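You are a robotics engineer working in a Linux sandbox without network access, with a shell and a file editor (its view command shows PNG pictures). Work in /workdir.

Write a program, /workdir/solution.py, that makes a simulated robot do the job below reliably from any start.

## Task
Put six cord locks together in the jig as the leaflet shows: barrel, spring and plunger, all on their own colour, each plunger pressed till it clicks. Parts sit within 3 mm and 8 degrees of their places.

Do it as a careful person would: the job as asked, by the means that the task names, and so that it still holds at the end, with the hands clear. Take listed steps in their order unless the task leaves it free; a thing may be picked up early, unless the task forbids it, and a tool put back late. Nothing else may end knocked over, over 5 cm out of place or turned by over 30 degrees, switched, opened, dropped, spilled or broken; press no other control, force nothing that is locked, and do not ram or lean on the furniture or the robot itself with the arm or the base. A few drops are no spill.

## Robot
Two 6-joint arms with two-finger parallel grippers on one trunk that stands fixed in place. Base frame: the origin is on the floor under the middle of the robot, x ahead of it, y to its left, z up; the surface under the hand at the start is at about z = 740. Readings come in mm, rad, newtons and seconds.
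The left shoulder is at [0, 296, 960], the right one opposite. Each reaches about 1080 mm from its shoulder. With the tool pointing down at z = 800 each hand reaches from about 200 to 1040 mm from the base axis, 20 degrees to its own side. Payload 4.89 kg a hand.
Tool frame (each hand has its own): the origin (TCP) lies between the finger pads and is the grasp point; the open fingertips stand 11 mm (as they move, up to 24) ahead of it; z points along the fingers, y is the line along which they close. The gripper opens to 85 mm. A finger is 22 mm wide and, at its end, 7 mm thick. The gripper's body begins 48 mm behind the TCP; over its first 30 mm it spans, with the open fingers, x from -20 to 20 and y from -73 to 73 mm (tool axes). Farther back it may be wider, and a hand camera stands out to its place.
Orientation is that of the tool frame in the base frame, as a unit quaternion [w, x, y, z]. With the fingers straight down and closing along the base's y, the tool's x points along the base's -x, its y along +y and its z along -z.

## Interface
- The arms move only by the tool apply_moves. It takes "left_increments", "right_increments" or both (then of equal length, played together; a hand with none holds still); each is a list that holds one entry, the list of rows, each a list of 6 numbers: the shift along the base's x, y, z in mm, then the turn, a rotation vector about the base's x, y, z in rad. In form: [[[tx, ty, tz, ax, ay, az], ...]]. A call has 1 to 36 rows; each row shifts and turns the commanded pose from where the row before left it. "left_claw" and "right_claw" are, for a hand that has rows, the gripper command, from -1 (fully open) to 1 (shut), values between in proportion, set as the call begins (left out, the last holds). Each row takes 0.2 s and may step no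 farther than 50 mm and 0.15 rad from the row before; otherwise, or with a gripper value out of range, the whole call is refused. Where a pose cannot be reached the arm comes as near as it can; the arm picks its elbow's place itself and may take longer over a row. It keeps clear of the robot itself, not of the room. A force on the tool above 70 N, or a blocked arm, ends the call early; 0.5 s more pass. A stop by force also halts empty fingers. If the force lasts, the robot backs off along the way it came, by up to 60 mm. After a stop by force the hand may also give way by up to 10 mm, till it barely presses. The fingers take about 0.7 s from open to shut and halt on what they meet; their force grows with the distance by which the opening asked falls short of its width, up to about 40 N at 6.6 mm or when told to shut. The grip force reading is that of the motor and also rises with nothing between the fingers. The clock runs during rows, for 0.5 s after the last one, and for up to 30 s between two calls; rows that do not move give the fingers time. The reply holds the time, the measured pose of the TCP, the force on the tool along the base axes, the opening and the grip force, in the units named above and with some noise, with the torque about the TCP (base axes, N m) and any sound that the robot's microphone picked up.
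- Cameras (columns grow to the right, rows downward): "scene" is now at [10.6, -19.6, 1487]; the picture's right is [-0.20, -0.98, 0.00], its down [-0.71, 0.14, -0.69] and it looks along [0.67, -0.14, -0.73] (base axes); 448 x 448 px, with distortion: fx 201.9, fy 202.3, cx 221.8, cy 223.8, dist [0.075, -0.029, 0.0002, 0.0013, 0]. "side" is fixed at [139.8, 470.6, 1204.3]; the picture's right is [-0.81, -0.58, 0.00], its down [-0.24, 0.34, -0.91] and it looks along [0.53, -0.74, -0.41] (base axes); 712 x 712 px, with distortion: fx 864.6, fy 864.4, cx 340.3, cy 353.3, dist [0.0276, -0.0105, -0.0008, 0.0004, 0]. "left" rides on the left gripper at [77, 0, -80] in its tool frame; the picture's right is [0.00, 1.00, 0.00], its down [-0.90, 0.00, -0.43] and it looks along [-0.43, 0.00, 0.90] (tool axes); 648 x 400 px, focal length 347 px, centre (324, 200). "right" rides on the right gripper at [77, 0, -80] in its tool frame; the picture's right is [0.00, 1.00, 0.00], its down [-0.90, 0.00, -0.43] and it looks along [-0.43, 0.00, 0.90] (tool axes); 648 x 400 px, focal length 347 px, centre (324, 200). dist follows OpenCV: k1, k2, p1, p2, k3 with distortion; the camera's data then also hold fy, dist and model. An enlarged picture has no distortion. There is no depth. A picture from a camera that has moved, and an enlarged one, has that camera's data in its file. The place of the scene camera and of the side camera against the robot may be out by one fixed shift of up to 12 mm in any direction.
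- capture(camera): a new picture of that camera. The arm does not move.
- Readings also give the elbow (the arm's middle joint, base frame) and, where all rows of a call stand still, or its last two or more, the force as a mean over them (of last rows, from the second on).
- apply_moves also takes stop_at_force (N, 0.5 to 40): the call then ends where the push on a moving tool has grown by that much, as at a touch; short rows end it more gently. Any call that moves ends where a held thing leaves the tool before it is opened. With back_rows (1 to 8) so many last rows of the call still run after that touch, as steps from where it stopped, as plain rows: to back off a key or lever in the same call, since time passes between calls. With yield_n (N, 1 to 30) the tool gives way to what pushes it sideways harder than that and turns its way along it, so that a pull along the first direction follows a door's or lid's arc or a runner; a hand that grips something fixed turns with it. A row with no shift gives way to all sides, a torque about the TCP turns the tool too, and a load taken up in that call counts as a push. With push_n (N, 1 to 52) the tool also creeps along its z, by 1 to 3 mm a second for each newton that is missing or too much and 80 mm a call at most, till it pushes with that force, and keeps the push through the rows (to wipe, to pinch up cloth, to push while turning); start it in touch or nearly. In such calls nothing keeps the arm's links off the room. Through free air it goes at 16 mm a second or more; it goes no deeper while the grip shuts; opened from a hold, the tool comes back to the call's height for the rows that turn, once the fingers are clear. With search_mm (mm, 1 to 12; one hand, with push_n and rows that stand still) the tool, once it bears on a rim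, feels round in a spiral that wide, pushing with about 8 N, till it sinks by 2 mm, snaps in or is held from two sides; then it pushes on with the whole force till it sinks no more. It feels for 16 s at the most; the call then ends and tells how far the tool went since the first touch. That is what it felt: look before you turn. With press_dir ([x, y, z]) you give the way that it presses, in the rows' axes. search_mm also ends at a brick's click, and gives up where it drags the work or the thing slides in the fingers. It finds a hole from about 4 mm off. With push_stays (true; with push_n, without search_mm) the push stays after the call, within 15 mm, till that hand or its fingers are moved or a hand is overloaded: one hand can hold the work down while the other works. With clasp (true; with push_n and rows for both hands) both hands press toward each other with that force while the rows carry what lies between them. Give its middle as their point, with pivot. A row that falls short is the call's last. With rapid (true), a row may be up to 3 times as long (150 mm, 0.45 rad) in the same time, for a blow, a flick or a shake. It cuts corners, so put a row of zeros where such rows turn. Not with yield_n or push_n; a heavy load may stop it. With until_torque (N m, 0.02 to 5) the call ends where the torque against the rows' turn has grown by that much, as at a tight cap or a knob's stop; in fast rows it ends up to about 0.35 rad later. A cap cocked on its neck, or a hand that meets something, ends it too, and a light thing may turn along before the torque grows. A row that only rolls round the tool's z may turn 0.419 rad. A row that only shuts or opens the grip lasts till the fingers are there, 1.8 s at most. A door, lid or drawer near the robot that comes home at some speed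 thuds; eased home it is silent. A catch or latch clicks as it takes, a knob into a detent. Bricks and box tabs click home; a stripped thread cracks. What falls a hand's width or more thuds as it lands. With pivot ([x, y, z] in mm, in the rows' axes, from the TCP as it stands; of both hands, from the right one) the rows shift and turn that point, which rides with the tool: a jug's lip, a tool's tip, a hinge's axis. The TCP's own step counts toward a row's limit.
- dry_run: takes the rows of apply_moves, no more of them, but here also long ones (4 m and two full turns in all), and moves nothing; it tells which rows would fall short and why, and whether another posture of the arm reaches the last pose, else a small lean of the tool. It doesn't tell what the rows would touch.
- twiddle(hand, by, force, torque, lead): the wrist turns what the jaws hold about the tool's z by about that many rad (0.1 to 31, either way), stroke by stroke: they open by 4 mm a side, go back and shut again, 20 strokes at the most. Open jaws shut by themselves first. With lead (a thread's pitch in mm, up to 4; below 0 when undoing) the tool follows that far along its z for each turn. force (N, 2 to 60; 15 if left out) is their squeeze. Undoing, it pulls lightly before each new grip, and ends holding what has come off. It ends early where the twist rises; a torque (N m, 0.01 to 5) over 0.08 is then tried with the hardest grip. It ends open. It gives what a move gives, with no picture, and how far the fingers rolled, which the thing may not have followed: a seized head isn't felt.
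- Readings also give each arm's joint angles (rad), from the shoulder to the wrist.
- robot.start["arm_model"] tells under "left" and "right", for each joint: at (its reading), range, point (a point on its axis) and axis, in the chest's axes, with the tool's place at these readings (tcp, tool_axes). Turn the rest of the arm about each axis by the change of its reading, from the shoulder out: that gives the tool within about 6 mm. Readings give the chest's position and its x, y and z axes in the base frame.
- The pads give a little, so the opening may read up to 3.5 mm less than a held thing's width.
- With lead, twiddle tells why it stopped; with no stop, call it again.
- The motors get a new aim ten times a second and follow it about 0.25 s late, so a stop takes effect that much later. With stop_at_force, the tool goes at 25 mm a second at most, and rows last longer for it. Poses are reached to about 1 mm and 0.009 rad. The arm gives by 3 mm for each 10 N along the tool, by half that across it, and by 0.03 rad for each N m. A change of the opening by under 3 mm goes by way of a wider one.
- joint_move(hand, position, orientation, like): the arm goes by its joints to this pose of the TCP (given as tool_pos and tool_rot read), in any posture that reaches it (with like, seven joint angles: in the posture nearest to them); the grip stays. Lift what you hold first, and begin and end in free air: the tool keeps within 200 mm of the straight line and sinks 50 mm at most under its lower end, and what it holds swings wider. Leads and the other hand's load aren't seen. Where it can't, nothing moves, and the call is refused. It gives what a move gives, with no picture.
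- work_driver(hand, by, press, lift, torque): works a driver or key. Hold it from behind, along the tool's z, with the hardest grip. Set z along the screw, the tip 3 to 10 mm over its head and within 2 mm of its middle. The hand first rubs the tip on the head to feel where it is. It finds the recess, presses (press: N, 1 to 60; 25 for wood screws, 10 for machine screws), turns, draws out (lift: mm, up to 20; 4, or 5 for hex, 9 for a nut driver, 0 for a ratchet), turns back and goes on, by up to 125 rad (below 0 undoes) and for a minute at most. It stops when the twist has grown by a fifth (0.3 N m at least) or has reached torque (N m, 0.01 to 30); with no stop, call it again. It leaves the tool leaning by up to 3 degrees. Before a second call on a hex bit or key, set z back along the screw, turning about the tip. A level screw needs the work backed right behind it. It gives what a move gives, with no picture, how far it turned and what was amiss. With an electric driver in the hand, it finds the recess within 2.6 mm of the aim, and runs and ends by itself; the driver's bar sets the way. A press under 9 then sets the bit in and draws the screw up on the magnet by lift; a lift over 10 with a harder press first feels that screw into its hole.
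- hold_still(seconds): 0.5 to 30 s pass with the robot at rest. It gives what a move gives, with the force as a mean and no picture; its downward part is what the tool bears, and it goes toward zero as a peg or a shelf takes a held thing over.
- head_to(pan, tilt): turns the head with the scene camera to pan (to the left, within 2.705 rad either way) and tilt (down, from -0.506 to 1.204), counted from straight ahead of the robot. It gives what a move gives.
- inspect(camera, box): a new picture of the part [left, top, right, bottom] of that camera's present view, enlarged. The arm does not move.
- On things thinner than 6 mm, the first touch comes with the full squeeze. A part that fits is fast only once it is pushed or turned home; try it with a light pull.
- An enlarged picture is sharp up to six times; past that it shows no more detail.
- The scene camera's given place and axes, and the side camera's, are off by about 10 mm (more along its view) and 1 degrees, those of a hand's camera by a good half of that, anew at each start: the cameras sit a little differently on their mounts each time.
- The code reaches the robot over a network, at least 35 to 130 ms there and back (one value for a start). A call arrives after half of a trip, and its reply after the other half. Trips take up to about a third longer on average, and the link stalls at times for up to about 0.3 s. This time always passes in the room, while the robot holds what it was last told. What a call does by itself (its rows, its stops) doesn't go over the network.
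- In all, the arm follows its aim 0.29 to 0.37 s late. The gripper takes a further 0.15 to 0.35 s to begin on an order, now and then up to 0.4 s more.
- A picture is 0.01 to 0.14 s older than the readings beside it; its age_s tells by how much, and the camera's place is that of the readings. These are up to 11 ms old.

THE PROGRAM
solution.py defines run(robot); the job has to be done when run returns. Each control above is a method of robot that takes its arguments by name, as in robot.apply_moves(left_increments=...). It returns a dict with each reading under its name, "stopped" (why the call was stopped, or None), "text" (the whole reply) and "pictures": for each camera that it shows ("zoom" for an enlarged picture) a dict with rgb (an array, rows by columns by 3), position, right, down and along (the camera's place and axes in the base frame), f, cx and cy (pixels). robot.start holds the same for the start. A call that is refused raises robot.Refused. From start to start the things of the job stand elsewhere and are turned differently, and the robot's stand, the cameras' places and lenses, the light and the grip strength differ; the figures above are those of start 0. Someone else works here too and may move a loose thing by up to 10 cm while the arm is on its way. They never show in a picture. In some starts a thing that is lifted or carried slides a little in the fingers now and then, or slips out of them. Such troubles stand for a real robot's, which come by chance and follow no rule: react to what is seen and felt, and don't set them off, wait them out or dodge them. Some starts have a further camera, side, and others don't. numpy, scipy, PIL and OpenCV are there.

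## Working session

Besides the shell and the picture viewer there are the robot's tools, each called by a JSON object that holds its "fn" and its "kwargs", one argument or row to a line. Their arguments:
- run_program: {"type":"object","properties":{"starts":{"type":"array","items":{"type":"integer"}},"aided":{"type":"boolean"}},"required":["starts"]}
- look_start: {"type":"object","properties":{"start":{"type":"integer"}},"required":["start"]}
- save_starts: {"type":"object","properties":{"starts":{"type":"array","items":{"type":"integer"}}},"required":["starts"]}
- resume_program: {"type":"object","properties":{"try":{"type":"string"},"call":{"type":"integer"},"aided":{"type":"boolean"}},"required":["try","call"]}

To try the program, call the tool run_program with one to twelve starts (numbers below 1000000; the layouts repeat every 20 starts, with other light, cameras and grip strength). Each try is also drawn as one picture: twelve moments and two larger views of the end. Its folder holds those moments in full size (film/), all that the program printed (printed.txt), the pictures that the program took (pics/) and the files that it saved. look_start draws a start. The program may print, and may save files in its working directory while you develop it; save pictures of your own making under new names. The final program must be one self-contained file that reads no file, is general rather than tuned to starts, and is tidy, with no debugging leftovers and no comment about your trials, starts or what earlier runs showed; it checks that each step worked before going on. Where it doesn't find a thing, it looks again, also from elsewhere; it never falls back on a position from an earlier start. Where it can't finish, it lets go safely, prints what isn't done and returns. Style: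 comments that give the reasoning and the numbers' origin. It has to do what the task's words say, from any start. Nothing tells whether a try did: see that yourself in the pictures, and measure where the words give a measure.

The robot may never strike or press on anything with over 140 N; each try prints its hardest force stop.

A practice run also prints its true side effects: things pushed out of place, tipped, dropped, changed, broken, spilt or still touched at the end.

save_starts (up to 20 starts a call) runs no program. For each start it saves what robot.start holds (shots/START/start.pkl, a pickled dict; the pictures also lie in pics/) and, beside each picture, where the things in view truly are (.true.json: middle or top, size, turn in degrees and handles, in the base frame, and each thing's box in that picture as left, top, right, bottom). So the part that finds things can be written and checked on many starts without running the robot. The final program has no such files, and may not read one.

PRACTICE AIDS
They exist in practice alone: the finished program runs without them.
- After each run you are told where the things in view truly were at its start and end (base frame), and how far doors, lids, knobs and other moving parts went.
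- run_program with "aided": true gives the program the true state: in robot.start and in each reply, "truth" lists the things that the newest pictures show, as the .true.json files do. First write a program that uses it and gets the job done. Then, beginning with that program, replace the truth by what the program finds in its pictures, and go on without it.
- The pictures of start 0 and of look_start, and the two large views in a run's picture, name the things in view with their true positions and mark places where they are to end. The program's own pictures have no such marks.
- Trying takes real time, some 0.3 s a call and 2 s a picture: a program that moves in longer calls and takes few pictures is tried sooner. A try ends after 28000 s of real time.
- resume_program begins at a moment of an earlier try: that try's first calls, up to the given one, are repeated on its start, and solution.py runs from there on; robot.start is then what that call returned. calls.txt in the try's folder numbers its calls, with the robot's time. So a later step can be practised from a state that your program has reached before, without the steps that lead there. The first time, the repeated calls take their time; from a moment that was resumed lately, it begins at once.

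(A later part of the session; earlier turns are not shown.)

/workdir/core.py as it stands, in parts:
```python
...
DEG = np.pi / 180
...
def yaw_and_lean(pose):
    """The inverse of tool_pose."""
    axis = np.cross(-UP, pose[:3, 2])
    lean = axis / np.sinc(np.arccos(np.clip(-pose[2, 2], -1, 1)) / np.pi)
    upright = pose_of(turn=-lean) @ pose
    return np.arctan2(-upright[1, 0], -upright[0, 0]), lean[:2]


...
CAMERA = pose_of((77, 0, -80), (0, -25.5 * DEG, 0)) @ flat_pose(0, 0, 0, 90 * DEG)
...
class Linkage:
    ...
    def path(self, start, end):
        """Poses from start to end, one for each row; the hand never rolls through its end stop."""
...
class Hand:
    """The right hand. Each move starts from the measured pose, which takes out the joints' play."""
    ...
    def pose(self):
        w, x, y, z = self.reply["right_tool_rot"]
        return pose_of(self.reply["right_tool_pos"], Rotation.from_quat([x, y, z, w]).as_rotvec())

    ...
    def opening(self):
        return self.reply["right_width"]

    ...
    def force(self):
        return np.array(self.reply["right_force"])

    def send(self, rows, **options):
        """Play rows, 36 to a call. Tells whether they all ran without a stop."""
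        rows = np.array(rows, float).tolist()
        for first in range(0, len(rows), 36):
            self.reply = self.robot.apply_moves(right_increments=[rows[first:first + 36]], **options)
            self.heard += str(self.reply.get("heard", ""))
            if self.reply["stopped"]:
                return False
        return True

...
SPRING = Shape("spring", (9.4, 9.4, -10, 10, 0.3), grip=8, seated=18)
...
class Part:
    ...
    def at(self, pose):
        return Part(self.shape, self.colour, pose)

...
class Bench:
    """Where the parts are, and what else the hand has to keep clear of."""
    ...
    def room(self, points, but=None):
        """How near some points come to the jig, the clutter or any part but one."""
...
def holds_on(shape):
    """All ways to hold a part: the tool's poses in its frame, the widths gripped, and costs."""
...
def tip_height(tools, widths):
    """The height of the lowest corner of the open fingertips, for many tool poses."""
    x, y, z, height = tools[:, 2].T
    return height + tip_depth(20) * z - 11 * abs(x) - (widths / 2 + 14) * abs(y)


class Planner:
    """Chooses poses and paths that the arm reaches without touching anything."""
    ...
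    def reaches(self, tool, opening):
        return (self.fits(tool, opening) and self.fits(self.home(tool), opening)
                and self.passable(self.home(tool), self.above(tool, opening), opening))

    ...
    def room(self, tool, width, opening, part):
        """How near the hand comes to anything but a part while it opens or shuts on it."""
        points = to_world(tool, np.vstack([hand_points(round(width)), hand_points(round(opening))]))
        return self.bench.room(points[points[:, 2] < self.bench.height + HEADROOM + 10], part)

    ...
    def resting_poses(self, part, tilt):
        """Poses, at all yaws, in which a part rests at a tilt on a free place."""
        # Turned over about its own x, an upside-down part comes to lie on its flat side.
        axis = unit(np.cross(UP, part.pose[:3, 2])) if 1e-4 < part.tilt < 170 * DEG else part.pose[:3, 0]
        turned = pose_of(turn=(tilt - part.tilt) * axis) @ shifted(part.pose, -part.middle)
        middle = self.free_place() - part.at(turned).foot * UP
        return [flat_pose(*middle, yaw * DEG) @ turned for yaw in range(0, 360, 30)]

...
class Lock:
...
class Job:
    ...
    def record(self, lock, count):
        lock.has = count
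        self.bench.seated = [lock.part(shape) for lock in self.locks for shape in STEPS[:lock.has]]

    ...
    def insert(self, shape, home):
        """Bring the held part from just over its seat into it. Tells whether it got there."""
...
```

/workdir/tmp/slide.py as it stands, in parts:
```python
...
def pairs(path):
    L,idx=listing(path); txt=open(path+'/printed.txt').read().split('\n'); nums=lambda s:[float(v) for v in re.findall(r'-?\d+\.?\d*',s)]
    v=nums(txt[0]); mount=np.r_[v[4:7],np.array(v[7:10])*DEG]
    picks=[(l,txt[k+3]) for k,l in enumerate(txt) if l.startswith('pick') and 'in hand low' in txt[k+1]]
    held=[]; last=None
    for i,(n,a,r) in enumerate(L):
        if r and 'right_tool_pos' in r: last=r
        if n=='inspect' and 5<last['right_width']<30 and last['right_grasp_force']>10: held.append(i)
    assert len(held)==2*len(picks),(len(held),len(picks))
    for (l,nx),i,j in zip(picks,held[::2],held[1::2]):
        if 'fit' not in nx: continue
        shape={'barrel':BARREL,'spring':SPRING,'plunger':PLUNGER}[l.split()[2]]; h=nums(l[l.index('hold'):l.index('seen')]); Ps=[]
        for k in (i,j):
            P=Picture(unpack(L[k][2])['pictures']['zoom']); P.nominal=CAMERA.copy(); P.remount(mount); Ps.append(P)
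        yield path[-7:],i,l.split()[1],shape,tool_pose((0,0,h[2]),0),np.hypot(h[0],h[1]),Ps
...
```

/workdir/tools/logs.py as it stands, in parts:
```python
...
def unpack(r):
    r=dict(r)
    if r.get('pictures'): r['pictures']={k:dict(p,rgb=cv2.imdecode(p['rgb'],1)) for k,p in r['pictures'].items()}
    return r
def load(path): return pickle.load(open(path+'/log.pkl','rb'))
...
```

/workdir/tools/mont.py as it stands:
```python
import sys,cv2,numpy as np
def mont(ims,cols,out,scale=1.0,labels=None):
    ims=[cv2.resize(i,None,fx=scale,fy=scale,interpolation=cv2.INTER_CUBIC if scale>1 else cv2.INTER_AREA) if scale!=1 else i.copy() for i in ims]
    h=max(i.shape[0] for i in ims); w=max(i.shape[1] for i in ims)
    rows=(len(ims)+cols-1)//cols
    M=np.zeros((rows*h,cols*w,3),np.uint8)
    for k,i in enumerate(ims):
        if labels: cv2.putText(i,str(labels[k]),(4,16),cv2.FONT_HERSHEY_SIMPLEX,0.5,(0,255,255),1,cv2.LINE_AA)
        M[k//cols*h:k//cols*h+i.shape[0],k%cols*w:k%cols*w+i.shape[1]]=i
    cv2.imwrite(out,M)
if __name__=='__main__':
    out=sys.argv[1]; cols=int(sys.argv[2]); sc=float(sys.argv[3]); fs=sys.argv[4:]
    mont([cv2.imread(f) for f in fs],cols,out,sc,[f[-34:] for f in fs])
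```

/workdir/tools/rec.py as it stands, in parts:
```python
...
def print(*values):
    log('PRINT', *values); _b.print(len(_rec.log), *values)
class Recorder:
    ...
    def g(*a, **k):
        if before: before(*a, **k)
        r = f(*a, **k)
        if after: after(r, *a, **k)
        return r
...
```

```bash
cd /workdir; cut -c1-190 runs/013_start3/dev.txt | sed -n '1,400p' | grep -v "^[0-9]* examine" | sed -n '30,140p'
```

```text
229   slide 0.00
230   insert True [0.4 1.1 0.9] [0.6 -0.6 -0.1] 20.20 
234   confirm red barrel [618.9 -128.3 764.4] t0 y90.1 -> [-0.0 0.5 -0.0] 1.00
234 pick red barrel [666.6 160.4 758.4] t0 y51.1 lean [-0.1 -0.1] hold [0.0 0.0 27.2] 20 34 to red barrel [670.9 -128.2 764.4] t0 y90.1
237   confirm red barrel [666.6 160.4 758.4] t0 y51.1 -> [0.0 -0.1 -0.0] 0.99
244   held [0.2 0.0 27.9] 19.90
251   slide 0.00
252   insert True [-0.4 0.3 0.0] [1.3 0.2 -0.5] 19.90 
256   confirm red barrel [670.9 -128.2 764.4] t0 y90.1 -> [-0.3 0.0 0.0] 1.00
256 pick steel spring [608.1 -94.5 750.4] t0 y0.0 lean [0.0 -0.0] hold [0.0 6.0 26.2] 9.40 23.40 to steel spring [619.1 -232.3 782.4] t0 y0.1
259   confirm steel spring [608.1 -94.5 750.4] t0 y0.0 -> [-0.2 0.4 0.0] 0.44
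262   held [-5.3 0.0 24.6] 9.70
269   slide 0.00
271   insert True [-0.2 0.3 1.6] [-1.2 0.0 0.0] 9.70 
275   confirm black barrel [619.1 -232.3 764.4] t0 y90.1 -> [-0.2 -0.2 0.0] 0.92
275   confirm steel spring [619.1 -232.3 758.4] t0 y90.1 -> [0.0 -1.0 0.0] 0.68
275 pick steel spring [565.9 -282.9 750.4] t0 y0.0 lean [0.0 -0.0] hold [0.0 0.0 26.2] 9.40 23.40 to steel spring [671.1 -232.2 782.4] t0 y0.1
278   confirm steel spring [565.9 -282.9 750.4] t0 y0.0 -> [-0.4 0.2 0.0] 0.62
283   held [0.4 0.0 26.7] 9.70
289   slide 0.00
297   insert True [0.2 0.4 -1.7] [-0.2 -0.5 0.9] 9.70 
301   confirm black barrel [671.1 -232.2 764.4] t0 y90.1 -> [-0.1 0.2 0.0] 0.72
301   confirm steel spring [671.1 -232.2 758.4] t0 y90.1 -> [-0.2 0.3 0.0] 0.68
301 pick steel spring [783.0 -22.7 750.4] t0 y0.0 lean [0.0 -0.0] hold [0.0 0.0 26.2] 9.40 23.40 to steel spring [619.0 -180.3 782.4] t0 y0.1
304   confirm steel spring [783.0 -22.7 750.4] t0 y0.0 -> [-0.3 0.1 0.0] 0.69
309   held [-1.0 0.0 26.1] 9.70
315   slide 0.00
316   insert True [0.1 -0.3 -1.2] [0.9 -0.3 -0.2] 9.70 
320   confirm blue barrel [619.0 -180.3 764.4] t0 y90.1 -> [-0.4 0.3 0.0] 1.00
320   confirm steel spring [619.0 -180.3 758.4] t0 y90.1 -> [-0.2 -0.2 0.0] 0.64
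320 pick steel spring [424.3 -328.6 750.4] t0 y0.0 lean [0.0 -0.0] hold [0.0 0.0 26.2] 9.40 23.40 to steel spring [671.0 -180.2 782.4] t0 y0.1
323   confirm steel spring [424.3 -328.6 750.4] t0 y0.0 -> [0.4 0.1 0.0] 0.74
329   held [0.1 0.0 27.0] 9.20
336   slide 0.00
342   insert True [0.0 -0.4 -1.3] [0.0 -0.2 0.0] 9.20 
346   confirm blue barrel [671.0 -180.2 764.4] t0 y90.1 -> [-0.3 -0.0 0.0] 1.00
346   confirm steel spring [671.0 -180.2 758.4] t0 y90.1 -> [-0.3 0.0 0.0] 0.65
346 pick steel spring [416.7 -409.1 750.4] t0 y0.0 lean [0.0 -0.0] hold [0.0 0.0 26.2] 9.40 23.40 to steel spring [618.9 -128.3 782.4] t0 y0.1
349   confirm steel spring [416.7 -409.1 750.4] t0 y0.0 -> [-0.1 0.1 0.0] 0.70
354   held [-0.7 0.0 26.9] 9.50
360   slide 0.00
361   insert False [0.2 -0.0 1.4] [0.8 -0.8 -0.1] 9.50 
361 PRINT Looking again, as the steel spring does not go into its place.
375   confirm black barrel [619.1 -232.3 764.4] t0 y90.1 -> [-0.2 -0.3 0.0] 0.78
375   confirm steel spring [619.1 -232.3 758.4] t0 y90.1 -> [0.0 -0.9 0.0] 0.65
377   confirm black barrel [671.1 -232.2 764.4] t0 y90.1 -> [0.2 0.3 -0.0] 0.74
377   confirm steel spring [671.1 -232.2 758.4] t0 y90.1 -> [0.0 0.5 0.0] 0.67
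379   confirm blue barrel [619.0 -180.3 764.4] t0 y90.1 -> [-0.3 0.1 0.0] 1.00
379   confirm steel spring [619.0 -180.3 758.4] t0 y90.1 -> [0.0 -0.3 0.0] 0.67
381   confirm blue barrel [671.0 -180.2 764.4] t0 y90.1 -> [-0.5 -0.2 0.0] 1.00
381   confirm steel spring [671.0 -180.2 758.4] t0 y90.1 -> [-0.4 -0.2 0.0] 0.62
383   confirm red barrel [618.9 -128.3 764.4] t0 y90.1 -> [0.1 0.3 0.0] 1.00
385   confirm red barrel [670.9 -128.2 764.4] t0 y90.1 -> [-0.3 0.1 -0.0] 1.00
410 stock [] 8 boxes 3
410 pick steel spring [745.3 -191.0 750.4] t0 y0.0 lean [0.0 -0.0] hold [0.0 0.0 26.2] 9.40 23.40 to steel spring [618.9 -128.3 782.4] t0 y0.1
413   confirm steel spring [745.3 -191.0 750.4] t0 y0.0 -> [0.4 0.1 0.0] 0.64
417   held [-0.2 0.0 26.4] 9.60
425   slide 0.71
426   insert True [-0.1 -0.3 -0.0] [-0.5 -0.8 0.0] 9.60 
430   confirm red barrel [618.9 -128.3 764.4] t0 y90.1 -> [0.1 0.5 -0.0] 1.00
430   confirm steel spring [618.9 -128.3 758.4] t0 y90.1 -> [0.1 0.7 0.0] 0.66
430 pick steel spring [755.1 -411.7 750.4] t0 y0.0 lean [-3.9 -14.5] hold [-6.0 1.6 23.9] 9.40 23.40 to steel spring [744.9 -130.0 750.4] t0 y0.0
433   confirm steel spring [755.1 -411.7 750.4] t0 y0.0 -> [-0.3 -0.2 0.0] 0.77
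437   held [-0.2 0.0 24.7] 9.60
440 STOP stopped in row 14 (right hand): the held thing left the tool; the commanded pose is now the measured one
448 PRINT Looking again, as the steel spring is not where it was put down.
451   confirm black barrel [619.1 -232.3 764.4] t0 y90.1 -> [-0.4 -0.2 0.0] 0.85
451   confirm steel spring [619.1 -232.3 758.4] t0 y90.1 -> [-0.2 -0.9 0.0] 0.65
453   confirm black barrel [671.1 -232.2 764.4] t0 y90.1 -> [0.2 -0.3 -0.0] 0.76
453   confirm steel spring [671.1 -232.2 758.4] t0 y90.1 -> [-0.2 0.1 0.0] 0.68
455   confirm blue barrel [619.0 -180.3 764.4] t0 y90.1 -> [-0.3 0.4 0.0] 1.00
455   confirm steel spring [619.0 -180.3 758.4] t0 y90.1 -> [0.0 -0.2 0.0] 0.59
457   confirm blue barrel [671.0 -180.2 764.4] t0 y90.1 -> [-0.3 -0.3 0.0] 1.00
457   confirm steel spring [671.0 -180.2 758.4] t0 y90.1 -> [-0.3 -0.3 0.0] 0.61
459   confirm red barrel [618.9 -128.3 764.4] t0 y90.1 -> [-0.2 0.6 -0.0] 1.00
459   confirm steel spring [618.9 -128.3 758.4] t0 y90.1 -> [-0.2 0.7 0.0] 0.64
461   confirm red barrel [670.9 -128.2 764.4] t0 y90.1 -> [-0.2 0.0 -0.0] 1.00
490 stock [] 7 boxes 3
490 pick steel spring [763.2 -27.0 745.1] t90 y162.5 lean [42.9 -13.5] hold [0.0 21.6 -15.1] 9.40 23.40 to steel spring [745.0 -180.0 745.1] t90 y-167.5
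493   confirm steel spring [763.2 -27.0 745.1] t90 y162.5 -> [-0.1 -0.2 0.0] 0.71
499   held [-5.3 0.0 26.8] 9.50
510 pick steel spring [744.9 -178.9 745.1] t90 y10.0 lean [44.3 7.8] hold [0.0 21.6 17.6] 9.40 23.40 to steel spring [744.9 -120.0 745.1] t90 y10.0
513   confirm steel spring [744.9 -178.9 745.1] t90 y10.0 -> [-0.1 -1.0 0.0] 0.64
517 PRINT Looking again, as the steel spring is not in the fingers.
521   confirm black barrel [619.1 -232.3 764.4] t0 y90.1 -> [-0.4 -0.4 0.0] 0.81
521   confirm steel spring [619.1 -232.3 758.4] t0 y90.1 -> [-0.3 -1.2 0.0] 0.70
523   confirm black barrel [671.1 -232.2 764.4] t0 y90.1 -> [0.2 0.2 -0.0] 0.65
523   confirm steel spring [671.1 -232.2 758.4] t0 y90.1 -> [-0.1 0.2 0.0] 0.70
525   confirm blue barrel [619.0 -180.3 764.4] t0 y90.1 -> [-0.6 0.5 0.0] 1.00
525   confirm steel spring [619.0 -180.3 758.4] t0 y90.1 -> [-0.4 -0.1 0.0] 0.61
527   confirm blue barrel [671.0 -180.2 764.4] t0 y90.1 -> [-0.5 -0.0 0.0] 1.00
527   confirm steel spring [671.0 -180.2 758.4] t0 y90.1 -> [-0.4 -0.2 0.0] 0.66
529   confirm red barrel [618.9 -128.3 764.4] t0 y90.1 -> [-0.1 0.7 -0.0] 1.00
529   confirm steel spring [618.9 -128.3 758.4] t0 y90.1 -> [-0.1 0.5 0.0] 0.69
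531   confirm red barrel [670.9 -128.2 764.4] t0 y90.1 -> [-0.3 0.1 -0.0] 1.00
560 stock [] 7 boxes 3
563   confirm black barrel [619.1 -232.3 764.4] t0 y90.1 -> [0.1 -0.4 -0.0] 0.74
563   confirm steel spring [619.1 -232.3 758.4] t0 y90.1 -> [0.3 -1.0 0.0] 0.63
565   confirm black barrel [671.1 -232.2 764.4] t0 y90.1 -> [0.2 -0.1 -0.0] 0.76
565   confirm steel spring [671.1 -232.2 758.4] t0 y90.1 -> [-0.2 0.3 0.0] 0.73
567   confirm blue barrel [619.0 -180.3 764.4] t0 y90.1 -> [-0.3 0.4 0.0] 1.00
567   confirm steel spring [619.0 -180.3 758.4] t0 y90.1 -> [0.0 -0.2 0.0] 0.61
569   confirm blue barrel [671.0 -180.2 764.4] t0 y90.1 -> [-0.7 -0.0 0.0] 1.00
569   confirm steel spring [671.0 -180.2 758.4] t0 y90.1 -> [-0.6 0.0 0.0] 0.61
571   confirm red barrel [618.9 -128.3 764.4] t0 y90.1 -> [0.1 0.6 0.0] 1.00
571   confirm steel spring [618.9 -128.3 758.4] t0 y90.1 -> [0.1 0.7 0.0] 0.63
573   confirm red barrel [670.9 -128.2 764.4] t0 y90.1 -> [-0.3 0.0 -0.0] 1.00
636 stock [] 7 boxes 3
636 pick black plunger [694.6 -275.9 754.4] t0 y141.4 lean [-0.0 -0.0] hold [0.0 0.0 30.7] 17 31 to black plunger [619.1 -232.3 783.4] t0 y90.1
640   confirm black plunger [694.6 -275.9 754.4] t0 y141.4 -> [-0.0 -1.0 0.0] 0.50
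643   held [-0.6 0.0 30.6] 17.60
```

```bash
cd /workdir; cut -c1-190 runs/013_start13/dev.txt | grep -n "pick\|PRINT\|examine" | sed -n '30,70p'
```

```text
68:264 pick steel spring [611.2 -71.1 750.2] t0 y0.0 lean [0.0 -0.0] hold [0.0 0.0 26.2] 9.40 23.40 to steel spring [721.1 -232.0 782.2] t0 y0.0
75:281 pick steel spring [582.3 -259.6 750.2] t0 y0.0 lean [0.0 -0.0] hold [0.0 0.0 26.2] 9.40 23.40 to steel spring [669.1 -180.1 782.2] t0 y0.0
82:301 pick steel spring [496.3 -228.1 750.2] t0 y0.0 lean [0.0 -0.0] hold [0.0 0.0 26.2] 9.40 23.40 to steel spring [721.1 -180.0 782.2] t0 y0.0
89:319 pick steel spring [473.7 118.1 750.2] t0 y0.0 lean [0.0 -0.0] hold [0.0 0.0 26.2] 9.40 23.40 to steel spring [669.1 -128.1 782.2] t0 y0.0
96:340 pick steel spring [485.3 -207.4 744.8] t90 y157.5 lean [41.6 -17.2] hold [0.0 21.6 -15.1] 9.40 23.40 to steel spring [655.1 -310.1 744.8] t90 y-112.5
99:358 examine steel [654.9 -309.9 744.5] -> steel spring [654.2 -309.4 744.8] t90 y67.5 0.78
100:358 pick steel spring [654.2 -309.4 744.8] t90 y67.5 lean [-17.2 -41.6] hold [0.0 21.6 -15.1] 9.40 23.40 to steel spring [805.0 -100.0 744.8] t90 y37.5
103:375 examine steel [805.4 -99.8 744.5] -> steel spring [805.9 -100.1 744.8] t90 y37.5 0.75
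104:375 pick steel spring [805.9 -100.1 744.8] t90 y37.5 lean [-35.7 -27.4] hold [0.0 21.6 -15.1] 9.40 23.40 to steel spring [655.1 -310.1 744.8] t90 y67.5
107:393 examine steel [654.7 -310.2 744.8] -> steel spring [654.9 -311.0 744.8] t90 y67.5 0.74
108:393 pick steel spring [654.9 -311.0 744.8] t90 y67.5 lean [-17.2 -41.6] hold [0.0 21.6 -15.1] 9.40 23.40 to steel spring [805.0 -100.0 744.8] t90 y37.5
111:412 examine steel [804.8 -100.4 744.3] -> steel spring [805.6 -100.7 744.8] t90 y37.5 0.76
112:412 pick steel spring [805.6 -100.7 744.8] t90 y37.5 lean [-35.7 -27.4] hold [0.0 21.6 -15.1] 9.40 23.40 to steel spring [655.1 -310.1 744.8] t90 y67.5
115:429 examine steel [655.5 -309.9 744.1] -> steel spring [656.2 -309.0 744.8] t90 y67.5 0.67
116:429 pick steel spring [656.2 -309.0 744.8] t90 y67.5 lean [-17.2 -41.6] hold [0.0 21.6 -15.1] 9.40 23.40 to steel spring [805.0 -100.0 744.8] t90 y37.5
119:447 examine steel [804.3 -100.3 744.9] -> steel spring [805.0 -100.6 744.8] t90 y37.5 0.76
120:447 pick steel spring [805.0 -100.6 744.8] t90 y37.5 lean [-35.7 -27.4] hold [0.0 21.6 -15.1] 9.40 23.40 to steel spring [655.1 -310.1 744.8] t90 y67.5
123:467 examine steel [655.2 -310.1 744.5] -> steel spring [656.5 -308.7 744.8] t90 y67.5 0.71
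124:467 pick steel spring [656.5 -308.7 744.8] t90 y67.5 lean [-17.2 -41.6] hold [0.0 21.6 -15.1] 9.40 23.40 to steel spring [805.0 -100.0 744.8] t90 y37.5
127:485 examine steel [805.3 -99.7 744.3] -> steel spring [805.8 -99.5 744.8] t90 y37.5 0.78
128:485 pick steel spring [805.8 -99.5 744.8] t90 y37.5 lean [-35.7 -27.4] hold [0.0 21.6 -15.1] 9.40 23.40 to steel spring [655.1 -310.1 744.8] t90 y67.5
131:503 examine steel [655.0 -309.5 744.4] -> steel spring [655.8 -310.0 744.8] t90 y67.5 0.73
132:503 pick steel spring [655.8 -310.0 744.8] t90 y67.5 lean [-17.2 -41.6] hold [0.0 21.6 -15.1] 9.40 23.40 to steel spring [805.0 -100.0 744.8] t90 y37.5
135:522 examine steel [805.2 -99.4 744.3] -> steel spring [806.4 -99.0 744.8] t90 y37.5 0.73
136:522 pick steel spring [806.4 -99.0 744.8] t90 y37.5 lean [-35.7 -27.4] hold [0.0 21.6 -15.1] 9.40 23.40 to steel spring [655.1 -310.1 744.8] t90 y67.5
139:540 examine steel [656.1 -310.2 745.0] -> steel spring [656.8 -310.2 744.8] t90 y70.0 0.77
140:540 pick steel spring [656.8 -310.2 744.8] t90 y70.0 lean [-15.4 -42.3] hold [0.0 21.6 -15.1] 9.40 23.40 to steel spring [805.0 -100.0 744.8] t90 y70.0
143:558 examine steel [805.4 -100.0 744.5] -> steel spring [805.7 -100.6 744.8] t90 y70.0 0.77
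144:558 pick steel spring [805.7 -100.6 744.8] t90 y70.0 lean [-15.4 -42.3] hold [0.0 21.6 -12.1] 9.40 23.40 to steel spring [655.1 -310.1 744.8] t90 y70.0
147:576 examine steel [655.6 -309.4 744.4] -> steel spring [656.8 -309.4 744.8] t90 y70.0 0.74
148:576 pick steel spring [656.8 -309.4 744.8] t90 y70.0 lean [-15.4 -42.3] hold [0.0 21.6 -15.1] 9.40 23.40 to steel spring [805.0 -100.0 744.8] t90 y70.0
151:593 examine steel [805.1 -100.2 744.5] -> steel spring [804.5 -103.6 744.8] t90 y67.5 0.79
152:593 pick steel spring [804.5 -103.6 744.8] t90 y67.5 lean [-17.2 -41.6] hold [0.0 21.6 -9.1] 9.40 23.40 to steel spring [655.1 -310.1 744.8] t90 y67.5
155:610 examine steel [655.7 -310.1 744.6] -> steel spring [656.0 -310.1 744.8] t90 y67.5 0.75
156:610 pick steel spring [656.0 -310.1 744.8] t90 y67.5 lean [-17.2 -41.6] hold [0.0 21.6 -15.1] 9.40 23.40 to steel spring [805.0 -100.0 744.8] t90 y37.5
159:627 examine steel [805.5 -100.3 744.4] -> steel spring [806.0 -101.0 744.8] t90 y37.5 0.74
160:627 pick steel spring [806.0 -101.0 744.8] t90 y37.5 lean [-35.7 -27.4] hold [0.0 21.6 -15.1] 9.40 23.40 to steel spring [655.1 -310.1 744.8] t90 y67.5
163:644 examine steel [655.0 -310.1 744.6] -> steel spring [655.9 -309.0 744.8] t90 y67.5 0.72
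164:644 pick steel spring [655.9 -309.0 744.8] t90 y67.5 lean [-17.2 -41.6] hold [0.0 21.6 -15.1] 9.40 23.40 to steel spring [805.0 -100.0 744.8] t90 y37.5
167:661 examine steel [805.0 -100.3 744.7] -> steel spring [805.3 -100.8 744.8] t90 y37.5 0.74
168:661 pick steel spring [805.3 -100.8 744.8] t90 y37.5 lean [-35.7 -27.4] hold [0.0 21.6 -15.1] 9.40 23.40 to steel spring [655.1 -310.1 744.8] t90 y67.5
```

```bash
cd /workdir; cat tools/logs.py; cut -c1-200 runs/013_start3/dev.txt | awk '$1>=430' | grep -v "confirm .* barrel\|confirm steel spring .*758.4" | head -120
```

```text
import pickle,sys,glob,cv2,numpy as np
sys.path.insert(0,'/workdir'); sys.path.insert(0,'/workdir/tools')
from mont import mont
import core
np.set_printoptions(precision=2,suppress=True,linewidth=200)
def unpack(r):
    r=dict(r)
    if r.get('pictures'): r['pictures']={k:dict(p,rgb=cv2.imdecode(p['rgb'],1)) for k,p in r['pictures'].items()}
    return r
def load(path): return pickle.load(open(path+'/log.pkl','rb'))
def bgr(P): return cv2.cvtColor(P.rgb,cv2.COLOR_RGB2BGR)
class Set:
    """collected pictures"""
        L=load(path); s.start=L[0][2]; s.pics={}; s.truth={}; s.path=path
        for i,(n,a,r) in enumerate(L):
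            if n!='note': continue
            if a[0]=='cal': s.jig,s.mount=a[1:3]; continue
            rep=unpack(L[i-1][2]); P=core.Picture(list(rep['pictures'].values())[0])
            P.tool,P.opening=a[1],a[2]; P.nominal=P.tool@core.CAMERA; P.remount(s.mount); P.hide_fingers(P.tool,P.opening); P.args=a[3:]
            s.pics.setdefault(a[0],[]).append(P)
            for t in rep.get('truth',[]):
                if t['name'] in ('lock barrel','barrel spring','oval plunger'): s.truth[tuple(t['centre'])]=t
        P=s.pics['over'][1]
        plate=np.median(P.sample(P.rgb,core.to_world(s.jig,np.array([(u,v,16) for u in(-45,-12,12,45) for v in(-72,-26,26,72)],float))[None])[0],0)
        for L in s.pics.values():
            for P in L: P.balance=plate.mean()/plate
def draw(P,part,im=None,col=(0,255,0)):
    im=bgr(P) if im is None else im
    for p in P.pixels(core.to_world(part.pose,part.outline(P)[0])): cv2.circle(im,tuple(int(round(v)) for v in p),1,col,-1)
    return im
def exams(paths):
    for path in paths:
        for e in pickle.load(open(path+'/exam.pkl','rb')):
            Ps=[]
            for d in e['pics']:
                P=core.Picture.__new__(core.Picture); P.__dict__.update(d); P.rgb=cv2.imdecode(d['rgb'],1); P.hidden=np.unpackbits(d['hidden']).reshape(P.rgb.shape[:2])>0; Ps.append(P)
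            yield dict(e,pics=Ps)
def crop(P,point,half=22,size=200,im=None):
    c=P.pixels(point); r=half*P.scale(point); k=size/2/r
    return cv2.warpAffine(bgr(P) if im is None else im,np.array([[k,0,size/2-k*c[0]],[0,k,size/2-k*c[1]]]),(size,size),flags=cv2.INTER_CUBIC)
430 pick steel spring [755.1 -411.7 750.4] t0 y0.0 lean [-3.9 -14.5] hold [-6.0 1.6 23.9] 9.40 23.40 to steel spring [744.9 -130.0 750.4] t0 y0.0
433   confirm steel spring [755.1 -411.7 750.4] t0 y0.0 -> [-0.3 -0.2 0.0] 0.77
437   held [-0.2 0.0 24.7] 9.60
440 STOP stopped in row 14 (right hand): the held thing left the tool; the commanded pose is now the measured one
448 examine steel [746.9 -130.0 743.4] -> None 0.23
448 PRINT Looking again, as the steel spring is not where it was put down.
490 examine steel [760.7 -28.0 752.4] -> steel spring [763.2 -27.0 745.1] t90 y162.5 0.65
490 stock [] 7 boxes 3
490 pick steel spring [763.2 -27.0 745.1] t90 y162.5 lean [42.9 -13.5] hold [0.0 21.6 -15.1] 9.40 23.40 to steel spring [745.0 -180.0 745.1] t90 y-167.5
493   confirm steel spring [763.2 -27.0 745.1] t90 y162.5 -> [-0.1 -0.2 0.0] 0.71
499   held [-5.3 0.0 26.8] 9.50
510 examine steel [745.4 -179.8 744.5] -> steel spring [744.9 -178.9 745.1] t90 y10.0 0.59
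510 pick steel spring [744.9 -178.9 745.1] t90 y10.0 lean [44.3 7.8] hold [0.0 21.6 17.6] 9.40 23.40 to steel spring [744.9 -120.0 745.1] t90 y10.0
513   confirm steel spring [744.9 -178.9 745.1] t90 y10.0 -> [-0.1 -1.0 0.0] 0.64
517 PRINT Looking again, as the steel spring is not in the fingers.
560 examine steel [716.9 -104.1 752.4] -> steel spring [716.7 -104.9 745.1] t90 y107.5 0.58
560 stock [] 7 boxes 3
602 examine red [488.2 239.5 752.4] -> None 0.37
606 examine red [583.1 -248.3 752.4] -> red plunger [582.7 -247.2 754.4] t0 y65.0 0.94
610 examine red [741.2 -292.0 752.4] -> red plunger [741.1 -292.5 754.4] t0 y-22.7 0.99
614 examine blue [495.6 -524.5 752.4] -> blue plunger [496.6 -527.3 754.4] t0 y-2.2 0.91
618 examine blue [469.5 -432.5 752.4] -> blue plunger [468.3 -431.0 754.4] t0 y109.7 0.99
622 examine black [698.1 317.9 752.4] -> None 0.45
626 examine black [693.2 -274.1 752.4] -> black plunger [694.6 -275.9 754.4] t0 y141.4 0.53
631 examine black [421.5 -454.6 752.4] -> black plunger [419.2 -452.2 754.4] t0 y53.4 0.87
636 examine steel [714.9 -104.1 752.4] -> steel spring [716.9 -105.3 745.1] t90 y105.0 0.60
636 stock [] 7 boxes 3
636 pick black plunger [694.6 -275.9 754.4] t0 y141.4 lean [-0.0 -0.0] hold [0.0 0.0 30.7] 17 31 to black plunger [619.1 -232.3 783.4] t0 y90.1
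640   confirm black plunger [694.6 -275.9 754.4] t0 y141.4 -> [-0.0 -1.0 0.0] 0.50
643   held [-0.6 0.0 30.6] 17.60
649   slide 0.00
650   insert True [0.5 0.3 -0.2] [1.0 0.6 1.9] 17.60 snap
654 pick blue plunger [468.3 -431.0 754.4] t0 y109.7 lean [0.1 0.0] hold [0.0 0.0 29.2] 17 31 to blue plunger [619.0 -180.3 783.4] t0 y90.1
657   confirm blue plunger [468.3 -431.0 754.4] t0 y109.7 -> [-0.1 -0.0 -0.0] 0.84
663   held [-0.4 0.0 29.6] 16.70
671   slide 0.00
672   insert True [0.9 -0.3 -0.3] [-1.0 0.2 2.0] 16.70 snap
676 pick red plunger [582.7 -247.2 754.4] t0 y65.0 lean [0.0 -0.1] hold [-1.5 0.0 30.7] 17 31 to red plunger [618.9 -128.3 783.4] t0 y90.1
679   confirm red plunger [582.7 -247.2 754.4] t0 y65.0 -> [0.2 -0.2 -0.0] 0.96
683   held [-1.9 0.0 29.9] 16.60
689   slide 0.00
690   insert True [0.4 -0.1 -0.2] [-0.9 0.4 0.9] 16.60 snap
694 pick black plunger [419.2 -452.2 754.4] t0 y53.4 lean [-12.1 8.9] hold [6.3 0.0 28.4] 17 31 to black plunger [745.0 -180.0 754.4] t0 y53.4
697   confirm black plunger [419.2 -452.2 754.4] t0 y53.4 -> [-0.0 0.2 -0.0] 0.82
702   held [-1.5 0.0 29.1] 17.00
713 examine black [746.4 -181.0 754.5] -> black plunger [746.7 -181.1 754.4] t0 y53.7 0.81
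713 pick black plunger [746.7 -181.1 754.4] t0 y53.7 lean [-0.1 -0.0] hold [0.0 0.0 29.2] 17 31 to black plunger [671.1 -232.2 783.4] t0 y90.1
716   confirm black plunger [746.7 -181.1 754.4] t0 y53.7 -> [-0.4 -0.3 -0.0] 0.74
720   held [-0.5 0.0 29.7] 16.90
726   slide 0.00
727   insert True [-0.0 -0.3 -0.6] [-0.8 1.8 1.2] 16.90 snap
731 pick blue plunger [496.6 -527.3 754.4] t0 y-2.2 lean [-25.0 1.0] hold [0.0 10.1 26.7] 25 39 to blue plunger [745.0 -180.0 754.4] t0 y-2.2
734   confirm blue plunger [496.6 -527.3 754.4] t0 y-2.2 -> [0.3 0.4 -0.0] 0.79
739   held [-3.2 0.0 29.1] 24.80
750 examine blue [745.5 -182.8 754.0] -> blue plunger [744.4 -182.9 754.4] t0 y-2.6 0.96
750 pick blue plunger [744.4 -182.9 754.4] t0 y-2.6 lean [0.0 -0.1] hold [0.0 0.0 29.2] 17 31 to blue plunger [671.0 -180.2 783.4] t0 y-89.9
753   confirm blue plunger [744.4 -182.9 754.4] t0 y-2.6 -> [-0.3 0.2 -0.0] 0.91
757   held [0.7 0.0 30.0] 16.90
760 STOP stopped in row 10 (right hand): the held thing left the tool; the commanded pose is now the measured one
760 PRINT Looking again, as the hand was stopped on its way: stopped in row 10 (right hand): the held thing left the tool; the commanded pose is now the measured one.
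794 examine blue [723.0 -180.1 752.4] -> blue plunger [722.7 -180.2 754.4] t0 y-29.6 0.94
794 stock [] 3 boxes 3
794 pick blue plunger [722.7 -180.2 754.4] t0 y-29.6 lean [-0.0 -0.1] hold [0.0 0.0 29.2] 17 31 to blue plunger [671.0 -180.2 783.4] t0 y-89.9
797   confirm blue plunger [722.7 -180.2 754.4] t0 y-29.6 -> [0.2 0.4 -0.0] 0.96
802   held [0.1 0.0 29.1] 17.20
808   slide 0.00
809   insert True [0.4 -0.2 -0.3] [-0.2 0.3 0.1] 17.20 snap
826 PRINT Not done: the spring of a red lock, the plunger of a red lock.
```

View /workdir/runs/013_start3/film.png

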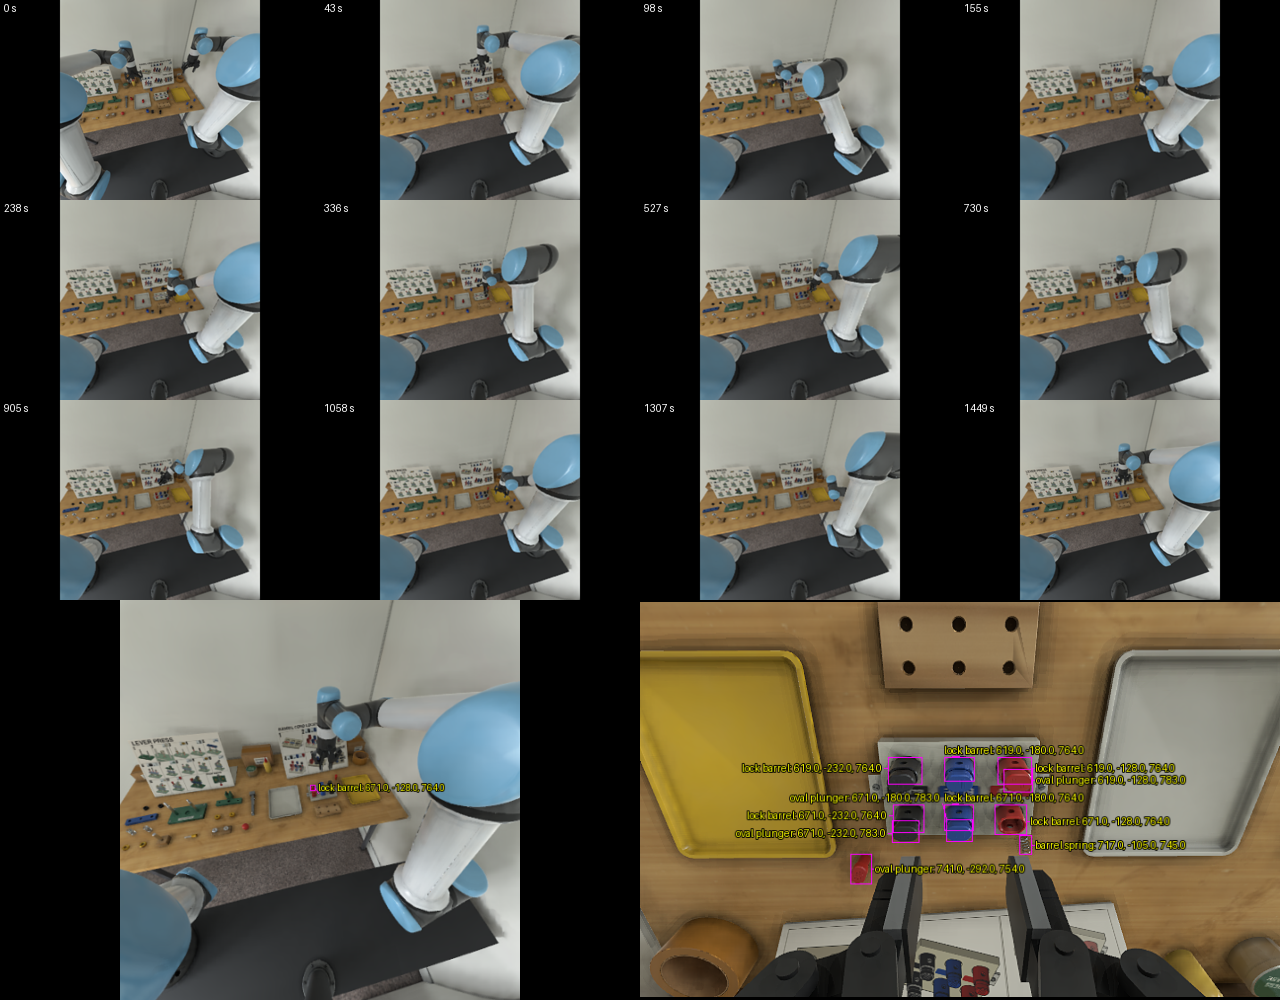

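```bash
cd /workdir; cat > tools/state.py <<'E'
from logs import *
import core as c
def state(path, call=None):
    S=pickle.load(open(path+'/states.pkl','rb')); L=load(path)
    k=max(k for k in S if call is None or k<=call); s=pickle.loads(S[k])
    class R: start=unpack(L[0][2])
    hand=c.Hand(R); hand.reply=L[k-1][2]; hand.mount_error=s['mount']; hand.balance=s['balance']
    b=c.Bench.__new__(c.Bench); b.jig=s['jig']; b.height=b.jig[2,3]; b.boxes=s['boxes']; b.wood=s['wood']; b.table=s['table']
    for n in ('tall','taller','bare','clutter'): setattr(b,n,s[n].astype(float))
    sh={x.name:x for x in c.STEPS}
    b.loose=[c.Part(sh[n],col,p) for n,col,p in s['loose']]
    job=c.Job.__new__(c.Job); job.hand=hand; job.bench=b; job.held=None; job.locks=[c.Lock(*l) for l in s['locks']]; job.record(job.locks[0],job.locks[0].has)
    job.planner=c.Planner(hand,b); job.L=L
    return job
E
cat > tmp/pl2.py <<'E'
import sys,time; sys.path.insert(0,'tools')
from state import *
from core import *
job=state('runs/013_start13',380); P=job.planner; b=job.bench
part=[p for p in b.loose if p.shape is SPRING][0]; print(part.middle,part.tilt/DEG)
holds,widths,costs=holds_on(SPRING)
for tilt in (0,180):
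    goals=P.resting_poses(part,tilt*DEG); print(tilt,part.at(goals[0]).tilt/DEG, goals[0][:3,3])
    usable=np.ones(len(holds),bool)
    for end in (part,part.at(goals[0])):
        tools=end.pose@holds
        for name,m in (('lean',(-tools[:, 2, 2] > np.cos(62 * DEG)) & (abs(tools[:, 2, 1]) < 0.12)),('tip',tip_height(tools, widths) > end.foot + 0.8),('cam',(tools @ CAMERA)[:, 2, 3] > b.height + 36)):
            usable&=m; print(name,usable.sum())
    for k in np.flatnonzero(usable):
        t=part.pose@holds[k]; g=goals[0]@holds[k]
        print(k,'%.2f'%costs[k],yaw_and_lean(t)[1]/DEG,'room %.1f %.1f'%(P.room(t,9.4,16.4,part),P.room(t,9.4,23.4,part)),P.reaches(t,23.4),[(round(P.room(g@holds[k],9.4,16.4,part)),int(P.reaches(g@holds[k],16.4))) for g in goals])
E
python3 tmp/pl2.py
```

```text
[ 805.9  -100.14  744.84] 89.99999999999999
0 0.0 [ 655.13 -310.07  750.17]
lean 1176
tip 64
cam 32
lean 23
tip 5
cam 3
33210 2.07 [43.63 33.48] room 9.1 9.1 False [(0, 1), (20, 1), (23, 1), (10, 1), (11, 0), (12, 0), (10, 0), (18, 1), (13, 0), (0, 1), (0, 1), (7, 1)]
33522 2.12 [43.63 33.48] room 9.1 9.1 False [(-2, 1), (19, 1), (22, 1), (8, 1), (10, 0), (11, 0), (8, 0), (16, 1), (12, 0), (-2, 1), (0, 1), (7, 1)]
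33834 2.22 [43.63 33.48] room 9.1 9.1 False [(-3, 1), (18, 1), (21, 1), (7, 1), (9, 0), (10, 0), (7, 0), (15, 1), (11, 0), (-3, 1), (0, 1), (7, 1)]
180 180.0 [ 655.13 -310.07  750.17]
lean 1176
tip 64
cam 32
lean 9
tip 2
cam 0
```

```bash
cd /workdir; cat > tmp/look.py <<'E'
import sys; sys.path.insert(0,'tools')
from logs import *
L=load(sys.argv[1])
for i in range(int(sys.argv[2]),int(sys.argv[3])):
    n,a,r=L[i]
    rows=np.array(a['right_increments'][0]) if 'right_increments' in a else None
    o={k:(round(v,2) if isinstance(v,float) else v) for k,v in a.items() if k not in('right_increments',)}
    sp=[(t['centre'],t.get('turned')) for t in r.get('truth',[]) if len(sys.argv)>4 and sys.argv[4] in t['name'] and 'right_tool_pos' in r and np.linalg.norm(np.subtract(t['centre'],r['right_tool_pos'])[:2])<100 and t['centre'][2]!=758]
    print(i+1,n,'' if rows is None else (len(rows),rows.sum(0)[:3]),o,r.get('clock'),r.get('right_tool_pos'),r.get('right_force'),r.get('right_width'),r.get('right_grasp_force'),(r.get('stopped') or '')[:60],r.get('heard',''),sp)
E
python3 tmp/look.py runs/013_start3 508 519 spring; echo; python3 tmp/look.py runs/013_start3 356 363 spring; echo;  python3 tmp/look.py runs/013_start3 434 443 spring;  python3 tmp/look.py runs/013_start3 755 762 plunger
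```

```text
509 apply_moves (15, array([114.43, -74.75,   1.16])) {} 894.5 [764.1, -272.5, 848.2] [-0.6, 1.1, 0.5] 85.1 0.1   [([745.0, -179.0, 745.0], None)]
510 inspect  {'camera': 'right', 'box': [369, 84, 611, 234]} None None None None None   []
511 apply_moves (1, array([0., 0., 0.])) {'right_claw': 0.44} 900.4 [764.0, -272.4, 848.2] [0.3, -0.1, 0.5] 23.9 0.1   [([745.0, -179.0, 745.0], None)]
512 apply_moves (19, array([-16.07,  76.19,   4.94])) {} 905.0 [750.7, -195.7, 854.0] [0.7, -0.8, 0.2] 23.9 0.1   [([745.0, -179.0, 745.0], None)]
513 inspect  {'camera': 'right', 'box': [225, 233, 417, 351]} None None None None None   []
514 apply_moves (15, array([ -2.87,  -1.51, -74.5 ])) {'stop_at_force': 4} 909.0 [745.4, -197.1, 779.1] [-0.8, -0.2, -0.2] 23.9 0.0   [([745.0, -179.0, 745.0], None)]
515 apply_moves (1, array([ 1.7 , -0.07,  0.28])) {} 909.9 [748.1, -197.8, 779.0] [0.4, -0.7, -1.1] 23.9 0.1   [([745.0, -179.0, 745.0], None)]
516 apply_moves (7, array([ -0.27,   0.59, -12.33])) {'stop_at_force': 4} 912.0 [747.7, -197.7, 767.7] [0.2, -0.2, 0.8] 23.9 0.0   [([745.0, -179.0, 745.0], None)]
517 apply_moves (1, array([0., 0., 0.])) {'right_claw': 1.0} 913.6 [747.7, -197.7, 767.8] [0.3, -0.9, -0.3] 0.0 30.4   [([721.0, -121.0, 745.0], None)]
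518 apply_moves (1, array([0., 0., 0.])) {'right_claw': 0.83} 915.3 [747.7, -197.7, 767.8] [0.6, -0.2, 0.2] 8.0 0.1   [([717.0, -105.0, 745.0], None)]
519 apply_moves (3, array([ 0.  ,  0.  , 85.51])) {} 916.6 [745.5, -197.0, 852.7] [-0.5, 1.0, -0.4] 8.0 0.0   [([717.0, -105.0, 745.0], None)]

357 apply_moves (12, array([202.28, 282.04,   0.78])) {} 646.0 [618.4, -126.1, 852.6] [0.5, -1.3, 0.8] 9.5 38.2   [([619.0, -126.0, 826.0], None)]
358 apply_moves (6, array([ -0.22,  -2.16, -28.3 ])) {'stop_at_force': 4} 647.9 [617.9, -130.3, 823.9] [-0.8, 0.3, -0.4] 9.5 39.0   [([618.0, -130.0, 797.0], None)]
359 apply_moves (1, array([0.19, 1.43, 0.28])) {} 648.8 [618.7, -128.1, 824.1] [0.4, 0.2, 0.9] 9.5 39.2   [([619.0, -129.0, 797.0], None)]
360 inspect  {'camera': 'right', 'box': [205, 195, 452, 348]} None None None None None   []
361 apply_moves (17, array([ -0.52,  -0.16, -16.02])) {'stop_at_force': 4} 653.8 [618.4, -128.3, 810.7] [0.8, -0.8, -0.1] 9.5 38.6   [([619.0, -129.0, 784.0], None)]
362 apply_moves (2, array([ 0.  ,  0.  , 41.95])) {} 655.3 [620.5, -128.1, 852.2] [0.8, -0.6, 0.9] 9.5 38.7   [([621.0, -128.0, 825.0], None)]
363 apply_moves (6, array([123.85, -61.82,   0.45])) {} 657.3 [741.6, -187.2, 853.0] [0.1, 0.6, -0.2] 9.5 38.9   [([742.0, -188.0, 826.0], None)]

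435 apply_moves (1, array([ 1.95,  0.22, -0.75])) {} 765.6 [748.3, -409.9, 792.5] [-0.3, 1.1, -0.3] 24.3 0.1   [([755.0, -412.0, 750.0], None)]
436 apply_moves (10, array([  0.49,  -0.39, -18.25])) {'stop_at_force': 4} 768.4 [748.5, -410.2, 774.2] [-0.5, 0.0, -0.4] 24.3 0.1   [([755.0, -412.0, 750.0], None)]
437 apply_moves (1, array([0., 0., 0.])) {'right_claw': 1.0} 769.7 [748.5, -410.2, 774.2] [0.0, -0.7, 0.2] 9.6 38.6   [([755.0, -412.0, 750.0], None)]
438 apply_moves (3, array([ 0.  ,  0.  , 80.45])) {} 771.0 [748.7, -409.5, 855.4] [-0.3, 0.0, -0.6] 9.6 38.9   [([755.0, -411.0, 831.0], None)]
439 apply_moves (11, array([-10.11, 281.17,  -0.8 ])) {} 774.0 [737.6, -128.8, 855.5] [-0.7, -0.4, 0.4] 9.6 38.8   [([744.0, -130.0, 831.0], None)]
440 apply_moves (15, array([  0.99,   0.47, -74.3 ])) {'stop_at_force': 4} 777.3 [739.6, -129.4, 793.9] [0.3, 0.1, -0.5] 0.0 32.0 stopped in row 14 (right hand): the held thing left the tool  []
441 apply_moves (27, array([ -1.01,   1.07, -26.7 ])) {'stop_at_force': 2.5} 783.4 [740.5, -128.4, 767.2] [0.1, 0.0, -0.6] 0.0 31.6   []
442 apply_moves (1, array([0., 0., 0.])) {'right_claw': 0.83} 784.9 [739.7, -128.3, 767.3] [-0.5, 0.0, -0.1] 8.1 0.0   []
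443 apply_moves (3, array([ 0.  ,  0.  , 87.35])) {} 786.3 [740.0, -130.8, 854.2] [0.0, 0.3, -0.3] 8.1 0.0   []
756 apply_moves (7, array([ -0.12,   0.08, -12.4 ])) {'stop_at_force': 4} 1345.1 [744.8, -182.0, 784.1] [-0.2, -0.1, 0.7] 31.6 0.1   [([744.0, -183.0, 754.0], None), ([671.0, -232.0, 783.0], None)]
757 apply_moves (1, array([0., 0., 0.])) {'right_claw': 1.0} 1346.5 [744.8, -182.0, 784.4] [-1.1, -0.2, 0.2] 16.9 39.3   [([744.0, -182.0, 754.0], None), ([671.0, -232.0, 783.0], None)]
758 inspect  {'camera': 'right', 'box': [206, 189, 450, 339]} None None None None None   []
759 apply_moves (2, array([ 0.  ,  0.  , 68.29])) {} 1347.8 [744.8, -181.4, 850.4] [0.0, -0.6, 0.1] 16.9 38.9   [([744.0, -181.0, 821.0], None), ([671.0, -232.0, 783.0], None)]
760 apply_moves (14, array([-73.79,   0.54,   2.18])) {} 1350.3 [695.6, -181.8, 851.2] [-0.1, 0.3, -1.1] 0.1 31.6 stopped in row 10 (right hand): the held thing left the tool  [([723.0, -180.0, 754.0], None), ([671.0, -232.0, 783.0], None), ([619.0, -128.0, 783.0], None)]
761 apply_moves (1, array([0., 0., 0.])) {'right_claw': 0.83} 1351.6 [695.6, -181.3, 853.0] [0.2, -0.5, 0.0] 7.8 0.1   [([723.0, -180.0, 754.0], None), ([671.0, -232.0, 783.0], None), ([619.0, -128.0, 783.0], None)]
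762 apply_moves (5, array([  0.96, -41.51,  -4.9 ])) {} 1353.4 [696.0, -222.3, 849.2] [0.3, -1.0, 0.5] 7.8 0.0   [([741.0, -292.0, 754.0], None), ([723.0, -180.0, 754.0], None), ([671.0, -232.0, 783.0], None)]
```

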